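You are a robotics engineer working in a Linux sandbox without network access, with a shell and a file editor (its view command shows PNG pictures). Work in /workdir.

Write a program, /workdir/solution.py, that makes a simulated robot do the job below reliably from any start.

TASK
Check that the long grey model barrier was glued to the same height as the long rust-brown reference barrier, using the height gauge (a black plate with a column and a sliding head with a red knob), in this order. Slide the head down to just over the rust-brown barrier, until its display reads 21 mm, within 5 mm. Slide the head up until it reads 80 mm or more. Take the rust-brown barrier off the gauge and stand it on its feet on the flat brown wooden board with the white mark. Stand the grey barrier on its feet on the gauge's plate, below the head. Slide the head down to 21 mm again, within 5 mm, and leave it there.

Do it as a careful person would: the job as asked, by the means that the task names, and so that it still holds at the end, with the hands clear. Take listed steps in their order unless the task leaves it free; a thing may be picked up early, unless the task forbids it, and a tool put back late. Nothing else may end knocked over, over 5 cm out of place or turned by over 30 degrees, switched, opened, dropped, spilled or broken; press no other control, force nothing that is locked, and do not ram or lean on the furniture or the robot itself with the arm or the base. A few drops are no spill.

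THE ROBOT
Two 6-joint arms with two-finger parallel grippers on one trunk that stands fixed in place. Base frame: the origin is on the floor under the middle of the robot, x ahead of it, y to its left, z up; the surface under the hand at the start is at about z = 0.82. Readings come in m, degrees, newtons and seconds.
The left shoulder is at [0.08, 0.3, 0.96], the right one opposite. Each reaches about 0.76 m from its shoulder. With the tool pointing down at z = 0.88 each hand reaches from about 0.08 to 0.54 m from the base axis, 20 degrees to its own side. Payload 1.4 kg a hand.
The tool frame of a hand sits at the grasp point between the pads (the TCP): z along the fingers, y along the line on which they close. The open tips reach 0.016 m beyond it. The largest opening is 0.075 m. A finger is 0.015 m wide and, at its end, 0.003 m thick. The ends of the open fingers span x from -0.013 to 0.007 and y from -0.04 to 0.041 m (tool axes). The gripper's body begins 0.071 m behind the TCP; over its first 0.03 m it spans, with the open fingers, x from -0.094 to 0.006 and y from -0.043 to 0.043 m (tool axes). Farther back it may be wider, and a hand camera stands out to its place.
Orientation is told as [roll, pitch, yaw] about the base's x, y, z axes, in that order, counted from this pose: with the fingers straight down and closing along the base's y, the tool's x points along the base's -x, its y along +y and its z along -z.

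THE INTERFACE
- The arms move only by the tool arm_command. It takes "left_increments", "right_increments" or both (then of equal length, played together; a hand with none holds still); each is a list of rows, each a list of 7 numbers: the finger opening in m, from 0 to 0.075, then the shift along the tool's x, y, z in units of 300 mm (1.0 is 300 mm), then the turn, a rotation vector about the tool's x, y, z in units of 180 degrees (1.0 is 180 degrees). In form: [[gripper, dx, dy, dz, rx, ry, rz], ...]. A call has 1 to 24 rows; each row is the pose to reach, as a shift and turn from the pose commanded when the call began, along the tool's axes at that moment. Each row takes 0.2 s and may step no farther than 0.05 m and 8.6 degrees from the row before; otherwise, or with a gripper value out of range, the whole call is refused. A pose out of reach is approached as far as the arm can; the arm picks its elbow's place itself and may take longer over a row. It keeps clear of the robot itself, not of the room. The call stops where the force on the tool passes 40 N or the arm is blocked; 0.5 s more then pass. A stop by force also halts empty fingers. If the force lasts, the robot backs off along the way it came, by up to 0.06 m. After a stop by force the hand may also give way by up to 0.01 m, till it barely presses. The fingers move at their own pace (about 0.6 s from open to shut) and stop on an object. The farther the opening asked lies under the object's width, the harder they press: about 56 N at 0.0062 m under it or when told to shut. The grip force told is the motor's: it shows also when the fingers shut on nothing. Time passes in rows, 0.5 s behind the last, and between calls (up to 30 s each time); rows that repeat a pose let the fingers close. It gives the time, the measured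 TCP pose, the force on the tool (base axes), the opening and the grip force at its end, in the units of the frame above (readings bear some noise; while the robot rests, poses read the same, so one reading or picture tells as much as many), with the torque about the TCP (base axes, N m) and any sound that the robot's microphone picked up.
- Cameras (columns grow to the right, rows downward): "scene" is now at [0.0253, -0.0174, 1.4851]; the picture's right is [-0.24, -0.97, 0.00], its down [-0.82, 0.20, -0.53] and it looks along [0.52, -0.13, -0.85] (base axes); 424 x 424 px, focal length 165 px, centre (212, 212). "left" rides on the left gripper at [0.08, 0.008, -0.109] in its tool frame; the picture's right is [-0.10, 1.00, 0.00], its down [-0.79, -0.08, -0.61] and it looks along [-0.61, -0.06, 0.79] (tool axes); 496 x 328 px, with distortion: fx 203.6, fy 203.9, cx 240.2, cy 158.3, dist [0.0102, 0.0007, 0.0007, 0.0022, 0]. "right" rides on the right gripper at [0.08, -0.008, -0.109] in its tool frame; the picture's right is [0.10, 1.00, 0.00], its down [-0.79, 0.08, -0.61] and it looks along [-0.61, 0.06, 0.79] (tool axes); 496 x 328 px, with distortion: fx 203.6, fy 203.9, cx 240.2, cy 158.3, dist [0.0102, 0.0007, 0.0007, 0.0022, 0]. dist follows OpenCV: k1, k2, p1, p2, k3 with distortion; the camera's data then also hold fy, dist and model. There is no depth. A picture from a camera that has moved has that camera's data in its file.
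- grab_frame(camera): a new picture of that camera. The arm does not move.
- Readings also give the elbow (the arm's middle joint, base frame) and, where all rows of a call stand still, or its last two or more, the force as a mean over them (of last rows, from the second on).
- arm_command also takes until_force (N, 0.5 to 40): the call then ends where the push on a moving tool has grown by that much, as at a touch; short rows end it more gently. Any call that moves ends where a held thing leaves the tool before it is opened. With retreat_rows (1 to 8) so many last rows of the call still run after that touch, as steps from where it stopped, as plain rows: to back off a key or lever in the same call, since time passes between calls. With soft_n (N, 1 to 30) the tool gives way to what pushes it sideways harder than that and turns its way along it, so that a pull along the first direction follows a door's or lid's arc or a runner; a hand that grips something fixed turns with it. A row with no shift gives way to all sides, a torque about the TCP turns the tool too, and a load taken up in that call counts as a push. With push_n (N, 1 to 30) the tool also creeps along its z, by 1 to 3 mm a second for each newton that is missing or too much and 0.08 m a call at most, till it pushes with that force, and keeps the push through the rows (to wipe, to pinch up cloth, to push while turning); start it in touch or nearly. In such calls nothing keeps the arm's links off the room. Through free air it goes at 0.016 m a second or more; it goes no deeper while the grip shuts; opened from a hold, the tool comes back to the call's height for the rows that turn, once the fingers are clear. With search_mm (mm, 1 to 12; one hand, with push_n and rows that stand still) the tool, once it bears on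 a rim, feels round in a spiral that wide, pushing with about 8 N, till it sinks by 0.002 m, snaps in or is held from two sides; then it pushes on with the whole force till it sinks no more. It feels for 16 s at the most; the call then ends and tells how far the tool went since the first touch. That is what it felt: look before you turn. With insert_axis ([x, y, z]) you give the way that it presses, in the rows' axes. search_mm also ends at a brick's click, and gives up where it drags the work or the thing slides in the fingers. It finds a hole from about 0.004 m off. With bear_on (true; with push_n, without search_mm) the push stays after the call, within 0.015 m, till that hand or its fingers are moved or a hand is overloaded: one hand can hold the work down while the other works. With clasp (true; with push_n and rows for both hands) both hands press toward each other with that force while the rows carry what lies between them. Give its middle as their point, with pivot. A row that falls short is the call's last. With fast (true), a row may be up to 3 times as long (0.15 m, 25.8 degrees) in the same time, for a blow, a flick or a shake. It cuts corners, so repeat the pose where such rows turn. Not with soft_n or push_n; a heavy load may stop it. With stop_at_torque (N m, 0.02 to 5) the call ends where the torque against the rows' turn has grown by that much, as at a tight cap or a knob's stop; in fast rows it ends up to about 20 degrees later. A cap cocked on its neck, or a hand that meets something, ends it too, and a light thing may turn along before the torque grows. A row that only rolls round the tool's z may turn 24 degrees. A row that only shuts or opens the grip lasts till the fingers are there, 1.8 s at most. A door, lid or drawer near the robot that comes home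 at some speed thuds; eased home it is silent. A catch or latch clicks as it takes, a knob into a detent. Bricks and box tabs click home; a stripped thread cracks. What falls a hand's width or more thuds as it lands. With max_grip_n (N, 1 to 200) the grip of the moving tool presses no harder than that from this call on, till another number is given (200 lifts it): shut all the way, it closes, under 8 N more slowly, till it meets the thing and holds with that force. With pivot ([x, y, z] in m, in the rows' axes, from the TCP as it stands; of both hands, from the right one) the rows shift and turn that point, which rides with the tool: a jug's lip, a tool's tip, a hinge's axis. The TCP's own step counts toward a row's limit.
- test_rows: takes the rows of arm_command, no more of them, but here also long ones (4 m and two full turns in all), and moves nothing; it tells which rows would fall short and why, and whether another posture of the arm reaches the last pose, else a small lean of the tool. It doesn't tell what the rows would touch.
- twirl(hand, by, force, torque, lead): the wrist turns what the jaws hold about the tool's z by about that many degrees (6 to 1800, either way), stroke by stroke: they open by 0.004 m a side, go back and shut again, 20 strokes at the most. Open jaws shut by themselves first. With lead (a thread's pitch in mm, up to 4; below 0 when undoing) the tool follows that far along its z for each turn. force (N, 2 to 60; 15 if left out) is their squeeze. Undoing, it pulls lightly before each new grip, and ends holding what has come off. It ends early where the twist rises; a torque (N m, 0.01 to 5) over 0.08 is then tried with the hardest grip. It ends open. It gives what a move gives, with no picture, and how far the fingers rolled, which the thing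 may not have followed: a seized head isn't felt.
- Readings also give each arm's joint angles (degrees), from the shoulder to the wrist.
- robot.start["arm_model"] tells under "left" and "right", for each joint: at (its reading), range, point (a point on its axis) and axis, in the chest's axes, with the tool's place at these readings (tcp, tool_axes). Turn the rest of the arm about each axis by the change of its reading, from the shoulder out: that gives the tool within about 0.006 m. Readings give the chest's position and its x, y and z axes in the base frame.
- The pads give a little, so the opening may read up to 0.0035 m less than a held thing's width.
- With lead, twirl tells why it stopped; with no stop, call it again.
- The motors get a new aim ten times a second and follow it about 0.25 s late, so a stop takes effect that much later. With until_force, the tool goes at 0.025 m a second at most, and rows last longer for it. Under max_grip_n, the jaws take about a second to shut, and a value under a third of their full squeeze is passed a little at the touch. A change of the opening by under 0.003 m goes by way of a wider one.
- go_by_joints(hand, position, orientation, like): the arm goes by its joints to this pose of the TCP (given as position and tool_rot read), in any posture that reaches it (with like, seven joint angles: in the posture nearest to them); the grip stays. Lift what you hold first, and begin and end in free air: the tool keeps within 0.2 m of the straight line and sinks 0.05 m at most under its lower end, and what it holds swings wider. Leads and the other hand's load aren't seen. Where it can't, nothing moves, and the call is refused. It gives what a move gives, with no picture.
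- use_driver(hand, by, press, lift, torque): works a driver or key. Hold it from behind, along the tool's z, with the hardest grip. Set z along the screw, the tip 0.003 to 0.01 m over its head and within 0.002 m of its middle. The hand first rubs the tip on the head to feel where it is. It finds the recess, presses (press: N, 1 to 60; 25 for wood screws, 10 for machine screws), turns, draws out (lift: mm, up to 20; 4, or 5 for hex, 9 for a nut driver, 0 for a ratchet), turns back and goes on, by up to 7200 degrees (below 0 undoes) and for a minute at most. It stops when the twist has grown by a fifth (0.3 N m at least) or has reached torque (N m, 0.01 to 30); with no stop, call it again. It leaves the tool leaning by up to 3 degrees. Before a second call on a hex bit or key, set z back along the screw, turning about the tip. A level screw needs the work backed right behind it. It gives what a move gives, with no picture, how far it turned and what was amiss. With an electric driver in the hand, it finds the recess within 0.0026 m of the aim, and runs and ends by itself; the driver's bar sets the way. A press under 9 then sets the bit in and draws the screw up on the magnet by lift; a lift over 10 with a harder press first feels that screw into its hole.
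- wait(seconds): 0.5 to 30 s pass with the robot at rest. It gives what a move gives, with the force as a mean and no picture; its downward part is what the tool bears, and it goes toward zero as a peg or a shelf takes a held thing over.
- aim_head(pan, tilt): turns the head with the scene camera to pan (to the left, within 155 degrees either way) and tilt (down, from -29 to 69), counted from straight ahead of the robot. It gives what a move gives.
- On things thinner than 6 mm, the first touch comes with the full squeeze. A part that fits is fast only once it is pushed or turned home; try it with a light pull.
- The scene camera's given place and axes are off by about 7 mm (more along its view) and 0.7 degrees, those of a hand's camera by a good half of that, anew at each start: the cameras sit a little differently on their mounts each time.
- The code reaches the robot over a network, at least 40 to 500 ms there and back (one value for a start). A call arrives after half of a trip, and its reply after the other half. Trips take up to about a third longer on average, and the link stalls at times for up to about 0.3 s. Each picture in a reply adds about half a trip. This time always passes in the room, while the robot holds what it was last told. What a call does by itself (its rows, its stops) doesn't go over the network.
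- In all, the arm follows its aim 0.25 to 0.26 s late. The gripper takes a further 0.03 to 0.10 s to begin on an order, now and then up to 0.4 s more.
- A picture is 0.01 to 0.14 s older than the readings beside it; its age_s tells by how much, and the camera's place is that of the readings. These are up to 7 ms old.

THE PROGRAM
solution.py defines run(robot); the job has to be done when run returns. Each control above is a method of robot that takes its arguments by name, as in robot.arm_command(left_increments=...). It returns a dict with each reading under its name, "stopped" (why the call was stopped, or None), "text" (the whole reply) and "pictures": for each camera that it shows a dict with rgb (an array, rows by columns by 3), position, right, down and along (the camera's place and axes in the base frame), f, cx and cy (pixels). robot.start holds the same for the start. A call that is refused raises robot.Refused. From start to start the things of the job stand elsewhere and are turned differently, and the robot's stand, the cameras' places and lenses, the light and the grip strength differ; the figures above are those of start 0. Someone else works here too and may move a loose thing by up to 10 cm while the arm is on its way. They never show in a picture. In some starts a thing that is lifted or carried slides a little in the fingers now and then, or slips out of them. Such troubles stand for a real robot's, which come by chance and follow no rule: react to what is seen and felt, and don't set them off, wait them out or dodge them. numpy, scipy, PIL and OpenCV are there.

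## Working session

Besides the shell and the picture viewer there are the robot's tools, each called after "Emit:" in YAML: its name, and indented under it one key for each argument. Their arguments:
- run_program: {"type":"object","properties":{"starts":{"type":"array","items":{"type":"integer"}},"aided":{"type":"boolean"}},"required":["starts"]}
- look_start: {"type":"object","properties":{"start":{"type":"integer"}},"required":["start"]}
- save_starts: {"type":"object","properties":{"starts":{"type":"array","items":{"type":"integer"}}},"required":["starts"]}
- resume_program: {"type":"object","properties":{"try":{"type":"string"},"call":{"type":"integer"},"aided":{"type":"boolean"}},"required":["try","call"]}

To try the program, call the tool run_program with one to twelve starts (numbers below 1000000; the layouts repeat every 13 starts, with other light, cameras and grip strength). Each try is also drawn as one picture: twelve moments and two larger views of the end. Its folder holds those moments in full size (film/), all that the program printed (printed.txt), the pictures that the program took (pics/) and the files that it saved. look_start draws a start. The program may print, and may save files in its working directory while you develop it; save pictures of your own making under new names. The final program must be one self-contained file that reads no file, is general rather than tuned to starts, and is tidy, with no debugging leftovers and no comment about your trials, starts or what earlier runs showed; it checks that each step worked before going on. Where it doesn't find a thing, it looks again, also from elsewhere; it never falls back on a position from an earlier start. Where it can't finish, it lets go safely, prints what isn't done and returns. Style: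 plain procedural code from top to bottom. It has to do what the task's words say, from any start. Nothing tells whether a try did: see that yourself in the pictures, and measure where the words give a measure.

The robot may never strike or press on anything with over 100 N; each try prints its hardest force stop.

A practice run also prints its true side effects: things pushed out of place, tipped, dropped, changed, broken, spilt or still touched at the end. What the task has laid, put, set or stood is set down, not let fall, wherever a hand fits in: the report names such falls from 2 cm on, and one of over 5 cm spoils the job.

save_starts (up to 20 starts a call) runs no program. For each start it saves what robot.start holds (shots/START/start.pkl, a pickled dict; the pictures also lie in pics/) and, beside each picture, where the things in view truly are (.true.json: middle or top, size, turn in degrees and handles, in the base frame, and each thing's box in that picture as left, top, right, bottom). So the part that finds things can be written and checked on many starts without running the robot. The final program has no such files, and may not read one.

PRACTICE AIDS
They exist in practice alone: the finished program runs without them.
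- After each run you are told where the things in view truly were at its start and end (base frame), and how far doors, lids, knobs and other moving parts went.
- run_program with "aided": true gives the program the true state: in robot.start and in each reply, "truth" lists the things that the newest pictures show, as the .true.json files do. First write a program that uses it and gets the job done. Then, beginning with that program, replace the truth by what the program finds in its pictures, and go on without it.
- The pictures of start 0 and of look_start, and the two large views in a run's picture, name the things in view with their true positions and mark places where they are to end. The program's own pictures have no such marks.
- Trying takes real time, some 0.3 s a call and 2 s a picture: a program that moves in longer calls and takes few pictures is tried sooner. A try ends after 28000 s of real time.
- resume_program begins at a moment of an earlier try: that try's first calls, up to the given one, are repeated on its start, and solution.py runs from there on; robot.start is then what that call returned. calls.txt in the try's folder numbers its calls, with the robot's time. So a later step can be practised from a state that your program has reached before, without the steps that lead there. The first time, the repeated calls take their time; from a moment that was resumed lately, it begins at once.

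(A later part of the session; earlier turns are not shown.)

Emit:
run_program:
  starts: [13,14,15,17,18,19,20,24]
  aided: true

```text
start 13: the program ran to its end; ended at 393 s after 201 calls; force stops 0; side effects: none; picture: runs/009_start13/film.png
truly, at the start (base frame, m): height gauge head middle [0.657, -0.074, 0.943], slid to 0.0588 (shut 0.0, open 0.095); rusty model barrier middle [0.612, -0.05, 0.854], turned -90.0 degrees; diorama base board middle [0.445, -0.031, 0.824], turned 78.0 degrees; grey model barrier middle [0.545, -0.025, 0.829], turned -91.0 degrees; height gauge plate top [0.612, -0.07, 0.845], turned -90.0 degrees; ruler middle [0.68, 0.43, 0.821], turned -90.0 degrees; height gauge middle [0.63, -0.07, 0.915], turned -90.0 degrees; sanding block middle [0.73, 0.21, 0.835], turned 0.0 degrees; top drawer middle [0.568, 0.39, 0.537], slid to 0.0 (shut 0.0, open 0.315); glued barrier rail middle [0.79, -0.391, 0.836], turned -106.0 degrees; glued barrier post middle [0.816, -0.324, 0.832], turned -106.0 degrees; cutting mat middle [0.815, -0.45, 0.821], turned -90.0 degrees
truly, at the end (base frame, m): height gauge head middle [0.657, -0.074, 0.967], slid to 0.0822 (shut 0.0, open 0.095); rusty model barrier middle [0.448, -0.022, 0.838], turned -102.0 degrees; diorama base board middle [0.444, -0.031, 0.824], turned 78.0 degrees; grey model barrier middle [0.536, 0.02, 0.829], turned -92.0 degrees; height gauge plate top [0.612, -0.07, 0.845], turned -90.0 degrees; height gauge middle [0.63, -0.07, 0.915], turned -90.0 degrees; sanding block middle [0.73, 0.21, 0.835], turned 0.0 degrees; glued barrier rail middle [0.79, -0.391, 0.836], turned -106.0 degrees; glued barrier post middle [0.816, -0.324, 0.832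], turned -106.0 degrees; ruler middle [0.68, 0.43, 0.821], turned -90.0 degrees; cutting mat middle [0.815, -0.45, 0.821], turned -90.0 degrees
truly, parts that move: height gauge head slides from 0 (shut) to 95 (open) mm: 58.8 at the start, 20.8 to 82.3 on the way, 82.2 at the end; top drawer slides from 0 (shut) to 315 (open) mm: 0 at the start, 0 to 0 on the way, 0 at the end
Trying again: gauge lost.
Trying again: gauge lost.
Trying again: gauge lost.
Trying again: gauge lost.
Trying again: gauge lost.
Trying again: gauge lost.

start 14: the program ran to its end; ended at 402 s after 207 calls; force stops 0; side effects: none; picture: runs/009_start14/film.png
truly, at the start (base frame, m): height gauge head middle [0.557, -0.024, 0.943], slid to 0.0588 (shut 0.0, open 0.095); rusty model barrier middle [0.512, 0.0, 0.854], turned -90.0 degrees; diorama base board middle [0.358, -0.07, 0.824], turned 79.0 degrees; grey model barrier middle [0.445, 0.025, 0.829], turned -91.0 degrees; height gauge plate top [0.512, -0.02, 0.845], turned -90.0 degrees; sanding block middle [0.63, 0.26, 0.835], turned 0.0 degrees; ruler middle [0.58, 0.48, 0.821], turned -90.0 degrees; glued barrier rail middle [0.69, -0.341, 0.836], turned -106.0 degrees; height gauge middle [0.53, -0.02, 0.915], turned -90.0 degrees; cutting mat middle [0.715, -0.4, 0.821], turned -90.0 degrees; barrier rail middle [0.772, -0.325, 0.825], turned -89.0 degrees; top drawer middle [0.468, 0.44, 0.537], slid to 0.0 (shut 0.0, open 0.315); offcut tin middle [0.79, 0.265, 0.84], turned -90.0 degrees; barrier rail middle [0.804, -0.31, 0.825], turned -91.0 degrees; super glue cap middle [0.7, -0.585, 0.895], turned -105.0 degrees; super glue bottle middle [0.7, -0.585, 0.865], turned -105.0 degrees
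truly, at the end (base frame, m): height gauge head middle [0.556, -0.025, 0.954], slid to 0.069 (shut 0.0, open 0.095); rusty model barrier middle [0.512, 0.0, 0.854], turned -90.0 degrees; diorama base board middle [0.358, -0.07, 0.824], turned 79.0 degrees; grey model barrier middle [0.445, 0.025, 0.829], turned -91.0 degrees; height gauge plate top [0.512, -0.02, 0.845], turned -90.0 degrees; sanding block middle [0.63, 0.26, 0.835], turned 0.0 degrees; height gauge middle [0.53, -0.02, 0.915], turned -90.0 degrees; glued barrier rail middle [0.69, -0.341, 0.836], turned -106.0 degrees; ruler middle [0.58, 0.48, 0.821], turned -90.0 degrees; glued barrier post middle [0.716, -0.274, 0.832], turned -106.0 degrees; cutting mat middle [0.715, -0.4, 0.821], turned -90.0 degrees
truly, parts that move: height gauge head slides from 0 (shut) to 95 (open) mm: 58.8 at the start, 21.9 to 69 on the way, 69 at the end; top drawer slides from 0 (shut) to 315 (open) mm: 0 at the start, 0 to 0 on the way, 0 at the end
Trying again: the display cannot be read.
Trying again: the display cannot be read.
Trying again: the display cannot be read.
Trying again: the display cannot be read.
Trying again: the display cannot be read.
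Trying again: the display cannot be read.
Trying again: the display cannot be read.
Trying again: the display cannot be read.

start 15: the program ran to its end; ended at 308 s after 192 calls; force stops 0; side effects: none; picture: runs/009_start15/film.png
truly, at the start (base frame, m): height gauge head middle [0.607, -0.024, 0.943], slid to 0.0588 (shut 0.0, open 0.095); rusty model barrier middle [0.562, 0.0, 0.854], turned -90.0 degrees; diorama base board middle [0.418, -0.105, 0.824], turned 82.0 degrees; grey model barrier middle [0.495, 0.025, 0.829], turned -91.0 degrees; height gauge plate top [0.562, -0.02, 0.845], turned -90.0 degrees; sanding block middle [0.68, 0.26, 0.835], turned 0.0 degrees; ruler middle [0.63, 0.48, 0.821], turned -90.0 degrees; height gauge middle [0.58, -0.02, 0.915], turned -90.0 degrees; glued barrier rail middle [0.74, -0.341, 0.836], turned -106.0 degrees; glued barrier post middle [0.766, -0.274, 0.832], turned -106.0 degrees; cutting mat middle [0.765, -0.4, 0.821], turned -90.0 degrees; top drawer middle [0.518, 0.44, 0.537], slid to 0.0 (shut 0.0, open 0.315); barrier rail middle [0.822, -0.325, 0.825], turned -89.0 degrees; offcut tin middle [0.84, 0.265, 0.84], turned -90.0 degrees
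truly, at the end (base frame, m): height gauge head middle [0.607, -0.024, 0.91], slid to 0.0255 (shut 0.0, open 0.095); rusty model barrier middle [0.421, -0.108, 0.838], turned -105.0 degrees; diorama base board middle [0.417, -0.105, 0.824], turned 82.0 degrees; grey model barrier middle [0.565, -0.023, 0.854], turned -90.0 degrees; height gauge plate top [0.562, -0.02, 0.845], turned -90.0 degrees; sanding block middle [0.68, 0.26, 0.835], turned 0.0 degrees; height gauge middle [0.58, -0.02, 0.915], turned -90.0 degrees; glued barrier rail middle [0.74, -0.341, 0.836], turned -106.0 degrees; ruler middle [0.63, 0.48, 0.821], turned -90.0 degrees; glued barrier post middle [0.766, -0.274, 0.832], turned -106.0 degrees; cutting mat middle [0.765, -0.4, 0.821], turned -90.0 degrees
truly, parts that move: height gauge head slides from 0 (shut) to 95 (open) mm: 58.8 at the start, 19.7 to 85.1 on the way, 25.5 at the end; top drawer slides from 0 (shut) to 315 (open) mm: 0 at the start, 0 to 0 on the way, 0 at the end
Trying again: the head stays at 20.3 mm.

start 17: the program ran to its end; ended at 392 s after 199 calls; force stops 0; side effects: none; picture: runs/009_start17/film.png
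truly, at the start (base frame, m): height gauge head middle [0.607, -0.024, 0.943], slid to 0.0588 (shut 0.0, open 0.095); rusty model barrier middle [0.562, 0.0, 0.854], turned -90.0 degrees; diorama base board middle [0.429, 0.044, 0.824], turned 90.0 degrees; grey model barrier middle [0.495, 0.025, 0.829], turned -91.0 degrees; height gauge plate top [0.562, -0.02, 0.845], turned -90.0 degrees; sanding block middle [0.68, 0.26, 0.835], turned 0.0 degrees; ruler middle [0.63, 0.48, 0.821], turned -90.0 degrees; height gauge middle [0.58, -0.02, 0.915], turned -90.0 degrees; glued barrier rail middle [0.74, -0.341, 0.836], turned -106.0 degrees; glued barrier post middle [0.766, -0.274, 0.832], turned -106.0 degrees; cutting mat middle [0.765, -0.4, 0.821], turned -90.0 degrees; top drawer middle [0.518, 0.44, 0.537], slid to 0.0 (shut 0.0, open 0.315); barrier rail middle [0.822, -0.325, 0.825], turned -89.0 degrees; offcut tin middle [0.84, 0.265, 0.84], turned -90.0 degrees
truly, at the end (base frame, m): height gauge head middle [0.606, -0.025, 0.907], slid to 0.0229 (shut 0.0, open 0.095); rusty model barrier middle [0.434, 0.05, 0.838], turned -90.0 degrees; diorama base board middle [0.429, 0.044, 0.824], turned 90.0 degrees; grey model barrier middle [0.561, -0.022, 0.854], turned -90.0 degrees; height gauge plate top [0.562, -0.02, 0.845], turned -90.0 degrees; height gauge middle [0.58, -0.02, 0.915], turned -90.0 degrees; sanding block middle [0.68, 0.26, 0.835], turned 0.0 degrees; glued barrier rail middle [0.74, -0.341, 0.836], turned -106.0 degrees; glued barrier post middle [0.766, -0.274, 0.832], turned -106.0 degrees; ruler middle [0.63, 0.48, 0.821], turned -90.0 degrees; cutting mat middle [0.765, -0.4, 0.821], turned -90.0 degrees
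truly, parts that move: height gauge head slides from 0 (shut) to 95 (open) mm: 58.8 at the start, 22 to 85.8 on the way, 22.9 at the end; top drawer slides from 0 (shut) to 315 (open) mm: 0 at the start, 0 to 0 on the way, 0 at the end
Trying again: the display cannot be read.

start 18: the program ran to its end; ended at 414 s after 201 calls; force stops 0; side effects: none; picture: runs/009_start18/film.png
truly, at the start (base frame, m): height gauge head middle [0.607, -0.074, 0.943], slid to 0.0588 (shut 0.0, open 0.095); rusty model barrier middle [0.562, -0.05, 0.854], turned -90.0 degrees; diorama base board middle [0.431, -0.035, 0.824], turned -92.0 degrees; grey model barrier middle [0.495, -0.025, 0.829], turned -91.0 degrees; height gauge plate top [0.562, -0.07, 0.845], turned -90.0 degrees; ruler middle [0.63, 0.43, 0.821], turned -90.0 degrees; height gauge middle [0.58, -0.07, 0.915], turned -90.0 degrees; sanding block middle [0.68, 0.21, 0.835], turned 0.0 degrees; glued barrier rail middle [0.74, -0.391, 0.836], turned -106.0 degrees; glued barrier post middle [0.766, -0.324, 0.832], turned -106.0 degrees; top drawer middle [0.518, 0.39, 0.537], slid to 0.0 (shut 0.0, open 0.315); cutting mat middle [0.765, -0.45, 0.821], turned -90.0 degrees; barrier rail middle [0.822, -0.375, 0.825], turned -89.0 degrees
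truly, at the end (base frame, m): height gauge head middle [0.607, -0.074, 0.968], slid to 0.0837 (shut 0.0, open 0.095); rusty model barrier middle [0.429, -0.034, 0.838], turned -98.0 degrees; diorama base board middle [0.431, -0.035, 0.824], turned -92.0 degrees; grey model barrier middle [0.495, -0.025, 0.829], turned -91.0 degrees; height gauge plate top [0.562, -0.07, 0.845], turned -90.0 degrees; sanding block middle [0.68, 0.21, 0.835], turned 0.0 degrees; height gauge middle [0.58, -0.07, 0.915], turned -90.0 degrees; glued barrier rail middle [0.74, -0.391, 0.836], turned -106.0 degrees; ruler middle [0.63, 0.43, 0.821], turned -90.0 degrees; glued barrier post middle [0.766, -0.324, 0.832], turned -106.0 degrees; cutting mat middle [0.765, -0.45, 0.821], turned -90.0 degrees
truly, parts that move: height gauge head slides from 0 (shut) to 95 (open) mm: 58.8 at the start, 21.6 to 83.7 on the way, 83.7 at the end; top drawer slides from 0 (shut) to 315 (open) mm: 0 at the start, 0 to 0 on the way, 0 at the end
Trying again: gauge lost.
Trying again: gauge lost.
Trying again: gauge lost.
Trying again: gauge lost.
Trying again: gauge lost.
Trying again: gauge lost.

start 19: the program ran to its end; ended at 385 s after 208 calls; force stops 0; side effects: none; picture: runs/009_start19/film.png
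truly, at the start (base frame, m): height gauge head middle [0.607, -0.074, 0.943], slid to 0.0588 (shut 0.0, open 0.095); rusty model barrier middle [0.562, -0.05, 0.854], turned -90.0 degrees; diorama base board middle [0.397, 0.093, 0.824], turned -84.0 degrees; grey model barrier middle [0.495, -0.025, 0.829], turned -91.0 degrees; height gauge plate top [0.562, -0.07, 0.845], turned -90.0 degrees; ruler middle [0.63, 0.43, 0.821], turned -90.0 degrees; height gauge middle [0.58, -0.07, 0.915], turned -90.0 degrees; sanding block middle [0.68, 0.21, 0.835], turned 0.0 degrees; glued barrier rail middle [0.74, -0.391, 0.836], turned -106.0 degrees; top drawer middle [0.518, 0.39, 0.537], slid to 0.0 (shut 0.0, open 0.315); cutting mat middle [0.765, -0.45, 0.821], turned -90.0 degrees; barrier rail middle [0.822, -0.375, 0.825], turned -89.0 degrees
truly, at the end (base frame, m): height gauge head middle [0.607, -0.074, 0.969], slid to 0.0843 (shut 0.0, open 0.095); rusty model barrier middle [0.398, 0.094, 0.838], turned -84.0 degrees; diorama base board middle [0.397, 0.093, 0.824], turned -84.0 degrees; grey model barrier middle [0.495, -0.025, 0.829], turned -91.0 degrees; height gauge plate top [0.562, -0.07, 0.845], turned -90.0 degrees; sanding block middle [0.68, 0.21, 0.835], turned 0.0 degrees; height gauge middle [0.58, -0.07, 0.915], turned -90.0 degrees; glued barrier rail middle [0.74, -0.391, 0.836], turned -106.0 degrees; ruler middle [0.63, 0.43, 0.821], turned -90.0 degrees; glued barrier post middle [0.766, -0.324, 0.832], turned -106.0 degrees; cutting mat middle [0.765, -0.45, 0.821], turned -90.0 degrees
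truly, parts that move: height gauge head slides from 0 (shut) to 95 (open) mm: 58.8 at the start, 22.4 to 84.4 on the way, 84.3 at the end; top drawer slides from 0 (shut) to 315 (open) mm: 0 at the start, 0 to 0 on the way, 0 at the end
Trying again: gauge lost.
Trying again: gauge lost.
Trying again: gauge lost.
Trying again: gauge lost.
Trying again: gauge lost.

start 20: the program ran to its end; ended at 330 s after 195 calls; force stops 0; side effects: none; picture: runs/009_start20/film.png
truly, at the start (base frame, m): height gauge head middle [0.607, -0.024, 0.943], slid to 0.0588 (shut 0.0, open 0.095); rusty model barrier middle [0.562, 0.0, 0.854], turned -90.0 degrees; diorama base board middle [0.398, 0.0, 0.824], turned -77.0 degrees; grey model barrier middle [0.495, 0.025, 0.829], turned -91.0 degrees; height gauge plate top [0.562, -0.02, 0.845], turned -90.0 degrees; sanding block middle [0.68, 0.26, 0.835], turned 0.0 degrees; ruler middle [0.63, 0.48, 0.821], turned -90.0 degrees; height gauge middle [0.58, -0.02, 0.915], turned -90.0 degrees; glued barrier rail middle [0.74, -0.341, 0.836], turned -106.0 degrees; glued barrier post middle [0.766, -0.274, 0.832], turned -106.0 degrees; cutting mat middle [0.765, -0.4, 0.821], turned -90.0 degrees; top drawer middle [0.518, 0.44, 0.537], slid to 0.0 (shut 0.0, open 0.315); barrier rail middle [0.822, -0.325, 0.825], turned -89.0 degrees; offcut tin middle [0.84, 0.265, 0.84], turned -90.0 degrees
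truly, at the end (base frame, m): height gauge head middle [0.606, -0.024, 0.905], slid to 0.0206 (shut 0.0, open 0.095); rusty model barrier middle [0.4, -0.008, 0.838], turned -78.0 degrees; diorama base board middle [0.398, 0.0, 0.824], turned -78.0 degrees; grey model barrier middle [0.566, -0.019, 0.854], turned -90.0 degrees; height gauge plate top [0.562, -0.02, 0.845], turned -90.0 degrees; height gauge middle [0.58, -0.02, 0.915], turned -90.0 degrees; sanding block middle [0.68, 0.26, 0.835], turned 0.0 degrees; glued barrier rail middle [0.74, -0.341, 0.836], turned -106.0 degrees; glued barrier post middle [0.766, -0.274, 0.832], turned -106.0 degrees; ruler middle [0.63, 0.48, 0.821], turned -90.0 degrees; cutting mat middle [0.765, -0.4, 0.821], turned -90.0 degrees
truly, parts that move: height gauge head slides from 0 (shut) to 95 (open) mm: 58.8 at the start, 20.6 to 83.7 on the way, 20.6 at the end; top drawer slides from 0 (shut) to 315 (open) mm: 0 at the start, 0 to 0 on the way, 0 at the end
Trying again: the display cannot be read.

start 24: the program ran to its end; ended at 339 s after 170 calls; force stops 0; side effects: none; picture: runs/009_start24/film.png
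truly, at the start (base frame, m): height gauge head middle [0.607, -0.024, 0.943], slid to 0.0588 (shut 0.0, open 0.095); rusty model barrier middle [0.562, 0.0, 0.854], turned -90.0 degrees; diorama base board middle [0.412, -0.099, 0.824], turned -103.0 degrees; grey model barrier middle [0.5, 0.025, 0.829], turned -90.0 degrees; height gauge plate top [0.562, -0.02, 0.845], turned -90.0 degrees; sanding block middle [0.68, 0.26, 0.835], turned 0.0 degrees; ruler middle [0.63, 0.48, 0.821], turned -90.0 degrees; height gauge middle [0.58, -0.02, 0.915], turned -90.0 degrees; glued barrier rail middle [0.74, -0.341, 0.836], turned -106.0 degrees; glued barrier post middle [0.766, -0.274, 0.832], turned -106.0 degrees; cutting mat middle [0.765, -0.4, 0.821], turned -90.0 degrees; top drawer middle [0.518, 0.44, 0.537], slid to 0.0 (shut 0.0, open 0.315); barrier rail middle [0.822, -0.325, 0.825], turned -89.0 degrees
truly, at the end (base frame, m): height gauge head middle [0.607, -0.024, 0.907], slid to 0.0225 (shut 0.0, open 0.095); rusty model barrier middle [0.413, -0.107, 0.838], turned -105.0 degrees; diorama base board middle [0.412, -0.099, 0.824], turned -103.0 degrees; grey model barrier middle [0.564, -0.02, 0.854], turned -89.0 degrees; height gauge plate top [0.562, -0.02, 0.845], turned -90.0 degrees; sanding block middle [0.68, 0.26, 0.835], turned 0.0 degrees; height gauge middle [0.58, -0.02, 0.915], turned -90.0 degrees; glued barrier rail middle [0.74, -0.341, 0.836], turned -106.0 degrees; ruler middle [0.63, 0.48, 0.821], turned -90.0 degrees; glued barrier post middle [0.766, -0.274, 0.832], turned -106.0 degrees; cutting mat middle [0.765, -0.4, 0.821], turned -90.0 degrees
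truly, parts that move: height gauge head slides from 0 (shut) to 95 (open) mm: 58.8 at the start, 22.4 to 84.3 on the way, 22.5 at the end; top drawer slides from 0 (shut) to 315 (open) mm: 0 at the start, 0 to 0 on the way, 0 at the end
```

```bash
cd /workdir && ls && ls runs | tail -30 && wc -l src/*.py && cat src/a_head.py src/b_arm.py
```

```text
__pycache__
build.sh
cal0.py
cal1.py
cal2.py
col.py
dev.py
dev_solution.py
harness.py
kin.py
main.py
mont.py
ov.py
pics
reach.py
rp.py
runs
shots
solution.py
src
src_v1
start0
t_bar.py
t_ekf.py
t_fr.py
t_model.py
t_ov.py
t_prof.py
t_scene.py
t_tips.py
v
vis0.py
002_start1
003_start2
004_start4
005_start4
006_start12
006_start3
007_start3
008_start0
008_start1
008_start11
008_start12
008_start2
008_start4
008_start5
008_start7
009_start13
009_start14
009_start15
009_start17
009_start18
009_start19
009_start20
009_start24
  122 src/a_head.py
  142 src/b_arm.py
  225 src/c_pic.py
  196 src/d_find.py
  262 src/e_job.py
  947 total
"""Check a grey model barrier against a rust-brown one on a height gauge.

The gauge's plate is the landmark: every hand picture is fitted to its outline, which tells where
the hand truly is. Poses are 4 x 4 matrices, lengths metres, angles radians.
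"""
import itertools

import cv2
import numpy as np
from scipy.spatial.transform import Rotation

DEG = np.pi / 180
BENCH_Z = 0.82
LOW_READING, HIGH_READING = 0.021, 0.086

# Shapes are lists of boxes (lowest corner, highest corner). Each thing's origin is the middle of
# its underside, with y along its long side and x from its front to its back.
PLATE_TOP, BEVEL, BOARD_TOP, BARRIER_TOP = 0.025, 0.001, 0.009, 0.0187
PLATE = [((-0.06, -0.125, 0), (0.06, 0.125, PLATE_TOP))]
COLUMN = [((0.036, -0.01, 0.025), (0.048, 0.01, 0.191)), ((0.03, -0.017, 0.025), (0.054, 0.017, 0.031))]
CASE = [((0.019, -0.024, 0.028), (0.052, 0.024, 0.062))]
PROBE = [((-0.023, -0.005, 0.026), (0.02, 0.005, 0.034)), ((-0.021, -0.003, 0), (-0.015, 0.003, 0.026)),
         ((-0.036, -0.012, 0), (0, 0.012, 0.003)), ((-0.03, -0.018, 0), (-0.006, 0.018, 0.003))]
KNOB = [((0.022, -0.054, 0.036), (0.038, -0.036, 0.052))]
DISPLAY = [((0.02, -0.018, 0.039), (0.02, 0.018, 0.058))]
BOARD = [((-0.05, -0.125, 0), (0.05, 0.125, BOARD_TOP))]
RAIL = [((-0.009, -0.105, 0.0085), (-0.006, 0.105, BARRIER_TOP))]
POSTS = [((-0.006, y - 0.003, 0.003), (0.006, y + 0.003, BARRIER_TOP)) for y in (-0.07, 0.07)]
FEET = [((-0.01, y - 0.01, 0), (0.01, y + 0.01, 0.003)) for y in (-0.07, 0.07)]
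RAIL_X, RAIL_Z, PROBE_X = -0.0075, 0.0136, -0.018

# The hand, in tool axes. FINGER is a finger's outline as x, z and thickness.
FINGER = np.array([(0.006, 0.016, 0.003), (-0.008, 0.016, 0.003), (-0.05, -0.035, 0.016),
                   (-0.08, -0.052, 0.016), (-0.094, -0.071, 0.012), (0.006, -0.071, 0.024),
                   (0.006, -0.048, 0.024)])
PALM = [((-0.094, -0.045, -0.101), (0.006, 0.045, -0.066))]
PINCH = np.array([-0.003, 0, 0.008])
TOOL_DOWN = np.diag([-1.0, 1, -1, 1])
WIDE, KNOB_GAP, RAIL_GAP = 0.075, 0.045, 0.018

# Places for a hand to look from: in front of the gauge, to its side, over the bench, and pitch in degrees.
PARK = (0.17, 0.22, 0.17, 38)
LOOKOUTS = [(0.12, 0.16, 0.19, 33), (0.04, 0.19, 0.16, 42), (0.16, 0.05, 0.18, 33), (0.2, 0.12, 0.15, 38),
            (0.1, 0.24, 0.2, 40), (0.12, 0.1, 0.15, 30)]

# What the joint readings leave out: joint offsets, the arm's stand and the camera's mount, which are
# fixed, and the joints' play and the links' flex, which change with the posture.
OFFSET, PLAY, STAND, MOUNT, FLEX = slice(0, 6), slice(6, 12), slice(12, 15), slice(15, 21), slice(21, 24)
ERROR_SPREAD = np.r_[np.array([0.8, 0.8, 0.5, 3.5, 3, 3, 0.2, 0.15, 0.1, 0.2, 0.15, 0.2]) * DEG,
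                     [0.016, 0.012, 0.007], [0.004] * 3, [0.3 * DEG] * 3, [0.001] * 3]
DBG = {}
EDGE_SPREAD = 2.0
FRICTION_LAG = np.array([0.15, 0.7, 0.4, 0.15, 0.3, 0.2]) * DEG


class Trouble(Exception):
    """A step did not work as planned."""


# ---------------------------------------------------------------- geometry

def shift(x, y, z):
    pose = np.eye(4)
    pose[:3, 3] = x, y, z
    return pose


def turn(x, y, z):
    pose = np.eye(4)
    pose[:3, :3] = cv2.Rodrigues(np.array([x, y, z], float))[0]
    return pose


def nudge(pose, step):
    """The pose shifted, and turned about its own origin, along the base's axes."""
    moved = turn(*step[3:]) @ pose
    moved[:3, 3] = pose[:3, 3] + step[:3]
    return moved


def between(start, end):
    """The step that nudges one pose into another."""
    angles = Rotation.from_matrix(end[:3, :3] @ start[:3, :3].T).as_rotvec()
    return np.concatenate([end[:3, 3] - start[:3, 3], angles])


def outward(pose, points):
    return np.asarray(points) @ pose[:3, :3].T + pose[:3, 3]


def inward(pose, points):
    return (np.asarray(points) - pose[:3, 3]) @ pose[:3, :3]


def heading(pose):
    return np.arctan2(-pose[0, 1], pose[1, 1])


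def facing_robot(pose):
    """The same flat thing, turned end for end if need be so that its x points away from the robot."""
    return pose if pose[0, 0] > 0 else pose @ turn(0, 0, np.pi)


def corners(pose, shape):
    return outward(pose, [list(itertools.product(*zip(*box))) for box in shape])


def distance(pose, shape, points):
    """How far each point is outside a shape; below zero inside it."""
    boxes, local = np.array(shape), inward(pose, points)[..., None, :]
    out = np.maximum(boxes[:, 0] - local, local - boxes[:, 1])
    return (np.linalg.norm(out.clip(0), axis=-1) + out.max(-1).clip(None, 0)).min(-1)


def head_pose(job, reading=None):
    return job["gauge"] @ shift(0, 0, PLATE_TOP + (job["reading"] if reading is None else reading))


def ramp(values, low, high):
    return np.clip((values - low) / (high - low), 0, 1).astype(np.float32)


# ---------------------------------------------------------------- arms

def new_arm(start, name):
    model = start["arm_model"][name]
    joints = [i for i, axis in enumerate(model["axis"]) if any(axis)]
    chest, tool = shift(*start["chest position"]), shift(*model["tcp"])
    tool[:3, :3] = Rotation.from_matrix(np.transpose(model["tool_axes"])).as_matrix()
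    limits = np.array(model["range"])[joints] * DEG + [3 * DEG, -3 * DEG]
    limits[2, 0] = 38 * DEG  # a nearly straight elbow gives false force stops
    arm = {"name": name, "side": 1 if name == "left" else -1, "joints": joints, "limits": limits,
           "pivots": outward(chest, np.array(model["point"])[joints]), "axes": np.array(model["axis"])[joints],
           "zero": np.array(model["at"])[joints] * DEG, "tool": chest @ tool,
           "error": np.zeros(len(ERROR_SPREAD)), "calibrated": False,
           "lag": np.array([-FRICTION_LAG, FRICTION_LAG]), "gap": WIDE, "way_out": []}
    take_readings(arm, start)
    arm["mount"] = np.linalg.inv(arm["read"]) @ camera_pose(start["pictures"][name])
    arm["order"], arm["aim"], arm["seen_at"] = arm["read"], arm["angles"], arm["angles"]
    tie = np.eye(len(ERROR_SPREAD))  # the offsets turn the hand far more than they shift it
    tie[STAND, OFFSET] = -chain(arm, arm["angles"])[1][:3]
    arm["doubt"] = tie @ np.diag(ERROR_SPREAD ** 2) @ tie.T
    return arm


def take_readings(arm, reply):
    name = arm["name"]
    arm["angles"] = np.array(reply[name + "_joint angles"])[arm["joints"]] * DEG
    arm["width"] = reply[name + "_grip_width"]
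    angles = Rotation.from_euler("xyz", reply[name + "_tool_rot"], degrees=True).as_rotvec()
    arm["read"] = shift(*reply[name + "_position"]) @ turn(*angles) @ TOOL_DOWN


def chain(arm, angles):
    """The tool's pose by the arm's model, and the step that each joint gives it."""
    spin, place, pivots, axes = np.eye(3), np.zeros(3), [], []
    for pivot, axis, angle in zip(arm["pivots"], arm["axes"], angles - arm["zero"]):
        pivots.append(spin @ pivot + place)
        axes.append(spin @ axis)
        spin = spin @ cv2.Rodrigues(axis * angle)[0]
        place = pivots[-1] - spin @ pivot
    moved = shift(*place)
    moved[:3, :3] = spin
    tool = moved @ arm["tool"]
    return tool, np.hstack([np.cross(axes, tool[:3, 3] - pivots), axes]).T


def true_chain(arm, angles):
    tool, steps = chain(arm, angles + arm["error"][OFFSET] + arm["error"][PLAY])
    tool[:3, 3] += arm["error"][STAND] + arm["error"][FLEX]
    return tool, steps


def pinch_pose(arm, angles=None):
    """Where the fingertips' pinch point truly is. All aims are given for this point."""
    return true_chain(arm, arm["angles"] if angles is None else angles)[0] @ shift(*PINCH)


def solve(arm, aim, angles):
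    """Joint angles for an aim. Out of reach, the hand tilts, but least about the line it closes on."""
    low, high = arm["limits"].T
    weight = np.eye(6)
    weight[3:, 3:] = np.diag([0.006, 0.06, 0.006]) @ aim[:3, :3].T
    for _ in range(40):
        tool, steps = true_chain(arm, angles)
        steps[:3] += np.cross(steps[3:].T, tool[:3, :3] @ PINCH).T
        steps, miss = weight @ steps, weight @ between(tool @ shift(*PINCH), aim)
        free = np.ones(6, bool)
        while True:
            change = np.linalg.lstsq(steps * free, miss, rcond=1e-6)[0] * free
            blocked = (angles <= low) & (change < 0) | (angles >= high) & (change > 0)
            if not blocked.any():
                break
            free[np.argmax(abs(change) * blocked)] = False
        angles = np.clip(angles + change / max(1, abs(change).max() / 0.3), low, high)
        if abs(change).max() < 3e-4:
            break
    return angles


def send(job, arm, orders):
    """Play joint orders as rows. Raises Trouble if the robot stops on the way."""
    poses = [arm["order"]]
    for angles in orders:
        last = poses[-1]
        step = between(last, chain(arm, angles)[0])
        parts = int(max(np.linalg.norm(step[:3]) / 0.048, np.linalg.norm(step[3:]) / (8.3 * DEG))) + 1
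        poses += [nudge(last, step * (i + 1) / parts) for i in range(parts)]
    poses = poses[1:] or poses
    for first in range(0, len(poses), 24):
        batch = poses[first:first + 24]
        steps = [between(np.eye(4), np.linalg.inv(arm["order"]) @ pose) for pose in batch]
        rows = [np.r_[arm["gap"], step[:3] / 0.3, step[3:] / np.pi].tolist() for step in steps]
        reply = job["robot"].arm_command(**{arm["name"] + "_increments": rows})
        take_readings(arm, reply)
        arm["order"] = batch[-1]
        if reply["stopped"]:
            arm["order"], arm["aim"] = arm["read"], arm["angles"]
            raise Trouble(f"the {arm['name']} arm stopped: {reply['stopped']}")


def move(job, arm, aim, pace=0.025, free=True):
    """Go straight to an aim and ease in, with each joint ordered ahead by what its friction holds back.

    A move through free air also measures that lag anew.
    """
    start = pinch_pose(arm, arm["aim"])
    step = between(start, pinch_pose(arm, solve(arm, aim, arm["aim"])))
    count = int(1.5 * max(np.linalg.norm(step[:3]) / pace, np.linalg.norm(step[3:]) / (7.5 * DEG))) + 3
    reached, way, run, orders = arm["angles"], np.zeros(6), np.zeros(6), []
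    for share in np.sin(np.linspace(0, np.pi / 2, count + 1)[1:]) ** 2:
        arm["aim"] = solve(arm, nudge(start, step * share), arm["aim"])
        change = arm["aim"] - reached
        change[abs(change) < 0.07 * DEG] = 0
        run = np.where(change * way < 0, 0, run) + change
        reached, way = reached + change, np.sign(run)
        orders.append(reached + (arm["lag"][0] * (1 - way) + arm["lag"][1] * (1 + way)) / 2)
    send(job, arm, orders + orders[-1:])
    if free:
        if np.linalg.norm(between(pinch_pose(arm), pinch_pose(arm, arm["aim"]))[:3]) > 0.02:
            raise Trouble(f"the {arm['name']} hand is held back")
        short = np.clip(reached - arm["angles"], -0.6 * DEG, 0.6 * DEG)
        arm["lag"] += 0.5 * short * [way <= 0, way >= 0]


def settle(job, arm, aim, within=0.001):
    """Move to an aim and correct until the readings put the fingertips there."""
    for _ in range(5):
        move(job, arm, aim, pace=0.008)
        if np.linalg.norm(between(pinch_pose(arm), aim)[:3]) < within:
            break


def relax(job, arm):
    """Order the pose that the arm is in, so that it presses on nothing."""
    arm["aim"] = arm["angles"]
    send(job, arm, [arm["aim"] + arm["lag"].mean(0)])


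def set_gap(job, arm, gap):
    arm["gap"] = gap
    send(job, arm, [])
```

```bash
cd /workdir && cat src/c_pic.py
```

```text
# ---------------------------------------------------------------- pictures

def camera_pose(picture):
    pose = shift(*picture["position"])
    axes = np.transpose([picture["right"], picture["down"], picture["along"]])
    pose[:3, :3] = Rotation.from_matrix(axes).as_matrix()
    return pose


def to_pixels(view, local):
    """Where points given in the camera's axes lie in its picture."""
    depth = np.maximum(local[..., 2], 0.004)
    x, y = local[..., 0] / depth, local[..., 1] / depth
    k1, k2, p1, p2, k3 = view.get("dist", [0] * 5)
    a, b = x.clip(-1.5, 1.5), y.clip(-1.5, 1.5)
    r2 = a * a + b * b
    bulge = 1 + r2 * (k1 + r2 * (k2 + r2 * k3))
    x = x * bulge + 2 * p1 * a * b + p2 * (r2 + 2 * a * a)
    y = y * bulge + 2 * p2 * a * b + p1 * (r2 + 2 * b * b)
    return np.stack([view["cx"] + view["f"] * x, view["cy"] + view.get("fy", view["f"]) * y], -1) - 0.5


def project(view, points, pose=None):
    return to_pixels(view, inward(view["pose"] if pose is None else pose, points))


def sample(image, pixels):
    """The image's values at these pixels; zero outside it."""
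    grid = pixels.reshape(-1, pixels.shape[-2], 2).astype(np.float32)
    return cv2.remap(image, grid, None, cv2.INTER_LINEAR).reshape(pixels.shape[:-1] + image.shape[2:])


def blur(image, sigma):
    return cv2.GaussianBlur(image, (0, 0), sigma)


def paint(size, solids, grow=0):
    """A mask of convex solids, each given by its corners' pixels."""
    mask = np.zeros(size, np.uint8)
    for pixels in solids:
        cv2.fillConvexPoly(mask, cv2.convexHull(np.int32(pixels * 16)), 1, shift=4)
    return cv2.dilate(mask, np.ones((2 * grow + 1,) * 2)).astype(np.float32)


def covered(view, pose, shape, grow=0):
    solids = [box for box in inward(view["pose"], corners(pose, shape)) if box[:, 2].max() > 0]
    return paint(view["light"].shape, [to_pixels(view, box) for box in solids], grow)


def take_view(job, camera):
    """A picture, with its colours told relative to the bench's wood so that the light drops out."""
    view = dict(job["robot"].grab_frame(camera=camera)["pictures"][camera])
    view["pose"] = camera_pose(view)
    red, green, blue = cv2.split(np.log(blur(view["rgb"].astype(np.float32), 0.6) + 6))
    warm = (red - green > 0.08) & (red - green < 0.45) & (green - blue > 0.17) & (green > np.median(green))
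    if warm.mean() < 0.01:
        raise Trouble(f"the {camera} camera does not see the bench")
    bench = warm & (green >= np.median(green[warm]))
    hue = red - green - 0.3 * (green - blue)
    for key, value in ("light", green), ("red", red - green), ("warmth", red - blue), ("hue", hue):
        view[key] = value - np.median(value[bench])
    view["bright"] = np.exp(view["light"] + view["red"])
    view["cool"] = view["bright"] * (np.exp(-view["warmth"]) - 1)
    view["wood"] = ramp(view["warmth"], -0.33, -0.2) * ramp(view["light"], -1.1, -0.8) * ramp(view["red"], 0.4, 0.25)
    view["stone"] = ramp(view["cool"], 0.07, 0.17) * ramp(view["hue"], -0.35, -0.25) * ramp(view["light"], -0.1, -0.3)
    view["clear"] = np.ones_like(green)
    return view


def hand_mask(arm, view):
    """The part of a hand's picture that its own gripper hides."""
    half = arm["width"] / 2
    fingers = [[(x, side * (half + out), z) for x, z, thick in FINGER for out in (0, thick)] for side in (1, -1)]
    mount = nudge(arm["mount"], arm["error"][MOUNT])
    solids = [project(view, solid, mount) for solid in fingers + list(corners(np.eye(4), PALM))]
    return paint(view["light"].shape, solids, 4 if arm["calibrated"] else 8)


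def gauge_mask(job, view):
    """The part of a picture that the gauge's column and head hide."""
    column = covered(view, job["gauge"], COLUMN, 3)
    return np.maximum(column, covered(view, head_pose(job), CASE + PROBE + KNOB, 4))


# ---------------------------------------------------------------- where the hands truly are

def hand_camera(arm):
    """The hand camera's true pose, and the step that each of the arm's errors gives it."""
    tool, steps = true_chain(arm, arm["angles"])
    pose = tool @ nudge(arm["mount"], arm["error"][MOUNT])
    steps[:3] += np.cross(steps[3:].T, pose[:3, 3] - tool[:3, 3]).T
    return pose, np.hstack([steps, steps, np.eye(6, 3), np.kron(np.eye(2), tool[:3, :3]), np.eye(6, 3)])


def pixel_slopes(view, points, pose):
    """How the points' pixels move with a step of the camera."""
    here = project(view, points, pose)
    return np.stack([project(view, points, nudge(pose, step)) - here for step in np.eye(6) * 1e-5], -1) / 1e-5


def plate_edges(job, view):
    """Points around the plate's top, with their pixels, outward normals, sides and whether that side is hidden."""
    eye, half = inward(job["gauge"], view["pose"][:3, 3]), np.array(PLATE[0][1])
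    edges = []
    for side, out in enumerate(np.array([(1, 0, 0), (0, 1, 0), (-1, 0, 0), (0, -1, 0)])):
        along, hidden = abs(out[[1, 0, 2]]), eye @ out < half @ abs(out) + 0.002
        middle = (half - BEVEL / 3 if hidden else half - (0, 0, BEVEL)) * (out + (0, 0, 1))
        edges += [(middle + along * t, along, out, side, hidden)
                  for t in np.arange(0.004 - half @ along, half @ along - 0.003, 0.003)]
    points, along, out, sides, hidden = map(np.array, zip(*edges))
    pixels, ahead, outside = project(view, outward(job["gauge"], [points, points + along / 1000, points + out / 1000]))
    normals = (ahead - pixels)[:, ::-1] * [1, -1]
    normals *= np.sign(((outside - pixels) * normals).sum(1, keepdims=True))
    normals /= np.linalg.norm(normals, axis=1, keepdims=True) + 1e-9
    return outward(job["gauge"], points), pixels, normals, sides, hidden


def rough_step(job, view, spread):
    """The step of the camera, out of many with this spread, that best lays the plate's edges on the picture's."""
    points, _, normals, _, _ = (part[::3] for part in plate_edges(job, view))
    local, axes, best = inward(view["pose"], points), view["pose"][:3, :3], np.zeros((1, 6))
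    draws = np.random.default_rng(0).multivariate_normal(np.zeros(6), spread, 8000)
    for scale, sigma in (1.3, 6), (0.5, 3.5), (0.2, 2):
        steps = best[np.arange(len(draws)) % len(best)] + scale * draws
        moved = (local - (steps[:, :3] @ axes)[:, None]) @ Rotation.from_rotvec(steps[:, 3:] @ axes).as_matrix()
        stone = blur(view["stone"], sigma)
        slope = -np.dstack([cv2.Sobel(stone, -1, 1, 0), cv2.Sobel(stone, -1, 0, 1)]) * view["clear"][..., None]
        scores = (sample(slope, to_pixels(view, moved)) * normals).sum(-1).clip(0).sum(1)
        best = steps[np.argsort(-scores)[:40]]
    return best[0]


def find_edges(view, pixels, normals, hidden, reach):
    """Where the plate's cool grey top ends near each pixel, and whether it does."""
    offsets = np.arange(-reach - 1, reach + 1.01, 0.25)
    across = pixels[:, None] + normals[:, None] * offsets[:, None]
    strip = np.array([across + t * normals[:, None, ::-1] * [1, -1] for t in (-1.5, 0, 1.5)])
    sharp = hidden[:, None] & (reach <= 3)  # brightness is the sharper cue, but farther out shadows mislead it
    profile = np.where(sharp, sample(view["rgb"][..., 0] ** np.float32(2.2), strip), -sample(view["cool"], strip)).mean(0)
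    rise = profile[:, 8:] - profile[:, :-8]
    near_peak = abs(np.arange(rise.shape[1]) - rise.argmax(1)[:, None]) <= 4
    weight = (rise - 0.75 * rise.max(1, keepdims=True)).clip(1e-6) * near_peak
    edges = pixels + normals * (weight @ offsets[4:-4] / weight.sum(1))[:, None]
    return edges, sample(view["cool"], edges - 3 * normals) - sample(view["cool"], edges + 3 * normals) > 0.07


def learn(arm, slopes, misses):
    """Update the arm's errors from misses of unit spread, given how each error changes them."""
    arm["doubt"] = np.linalg.inv(slopes.T @ slopes + np.linalg.inv(arm["doubt"]))
    arm["error"] = arm["error"] + arm["doubt"] @ slopes.T @ misses


def locate_hand(job, arm, view, search):
    """Update the arm's errors so that the plate's edges fit the picture. Tells whether they do."""
    view["pose"], steps = hand_camera(arm)
    trial, view = dict(arm), dict(view)
    if search:
        step = rough_step(job, view, search * steps @ arm["doubt"] @ steps.T)
        learn(trial, steps / 1e-4, step / 1e-4)
        view["pose"], steps = hand_camera(trial)
    clear = view["clear"] * (1 - gauge_mask(job, view)) * (abs(view["hue"] + 0.05) < 0.25)
    for reach in 9, 6, 4, 3, 3:
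        points, pixels, normals, sides, hidden = plate_edges(job, view)
        edges, found = find_edges(view, pixels, normals, hidden, reach)
        in_sight = sample(clear, edges + 3 * normals) * sample(clear, edges - 3 * normals) > 0.99
        miss = ((edges - pixels) * normals).sum(1)
        trust = (found & in_sight) / (1 + (2 * miss / reach) ** 2)
        slopes = trust[:, None] * np.einsum("ni,nij->nj", normals, pixel_slopes(view, points, view["pose"])) @ steps
        misses = trust * miss + slopes @ (trial["error"] - arm["error"])
        trial = dict(arm)
        learn(trial, slopes / 0.4, misses / 0.4)
        view["pose"], steps = hand_camera(trial)
    miss = ((edges - project(view, points)) * normals).sum(1)
    shown, fitting = np.bincount(sides, in_sight), np.bincount(sides, found & in_sight & (abs(miss) < 1.2))
    DBG.update(fit=(fitting.sum(), shown.sum()), edges=np.int32([fitting, shown]), dbg=(points, miss, found & in_sight, hidden, normals, edges))
    change = trial["error"] - arm["error"]
    DBG["chi"] = change @ np.linalg.solve(arm["doubt"], change)
    if fitting.sum() < 0.6 * shown.sum() or np.sum(fitting > 3) < 2 or np.any(fitting < 0.3 * shown - 4):
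        return False
    learn(arm, slopes / EDGE_SPREAD, misses / EDGE_SPREAD)
    return True


def look(job, arm, must_locate=True):
    """A picture from a hand, which also corrects where that hand is thought to be."""
    view = take_view(job, arm["name"])
    view["clear"] = 1 - hand_mask(arm, view)
    tool, steps = chain(arm, arm["angles"])
    arm["angles"] = arm["angles"] + np.linalg.lstsq(steps, between(tool, view["pose"] @ np.linalg.inv(arm["mount"])), rcond=0.02)[0]
    kept = np.ones(len(ERROR_SPREAD))
    kept[PLAY] = kept[FLEX] = 0.97 * np.exp(-abs(arm["angles"] - arm["seen_at"]).max() / (10 * DEG))
    arm["doubt"] = arm["doubt"] * np.outer(kept, kept) + np.diag((1 - kept ** 2) * ERROR_SPREAD ** 2)
    arm["error"], arm["seen_at"] = arm["error"] * kept, arm["angles"]
    view["located"] = any(locate_hand(job, arm, view, search) for search in ((0, 4) if arm["calibrated"] else (1, 3)))
    view["pose"] = hand_camera(arm)[0]
    view.update(DBG)
    if must_locate and not view["located"]:
        raise Trouble(f"the {arm['name']} hand's camera does not see the gauge where it was")
    return view


def find_fingertips(arm, views):
    """Update the camera's mount from where the open fingertips show against bright backgrounds."""
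    bright = np.max([view["bright"] for view in views], axis=0)
    half = arm["width"] / 2
    tips = np.array([(0.006, side * (half + 0.0012), 0.016) for side in (1, -1)])
    mount = nudge(arm["mount"], arm["error"][MOUNT])
    expected, seen = project(views[0], tips, mount), []
    for left, top in np.int32(project(views[0], tips, arm["mount"])) - 22:
        patch = bright[top:top + 45, left:left + 45]
        patch = ramp(patch / np.median(patch), 0.75, 0.4)
        labels = cv2.connectedComponents(np.uint8(patch > 0.5))[1]
        rows, columns = np.nonzero(labels == 1 + np.bincount(labels[-1], minlength=2)[1:].argmax())
        if len(rows) < 30 or rows.min() < 3 or np.ptp(columns[rows < rows.min() + 3]) > 10:
            return False
        end, column = rows.min(), columns[rows < rows.min() + 3].mean()
        row = end + 1.5 - patch[end - 2:end + 2, round(column) - 1:round(column) + 2].max(1).sum()
        seen.append((left + column, top + row))
    slopes = np.zeros((4, len(ERROR_SPREAD)))
    slopes[:, MOUNT] = pixel_slopes(views[0], tips, mount).reshape(4, 6)
    learn(arm, slopes / 0.3, (seen - expected).ravel() / 0.3)
    arm["tipmiss"] = (seen - expected).ravel()
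    return True
```

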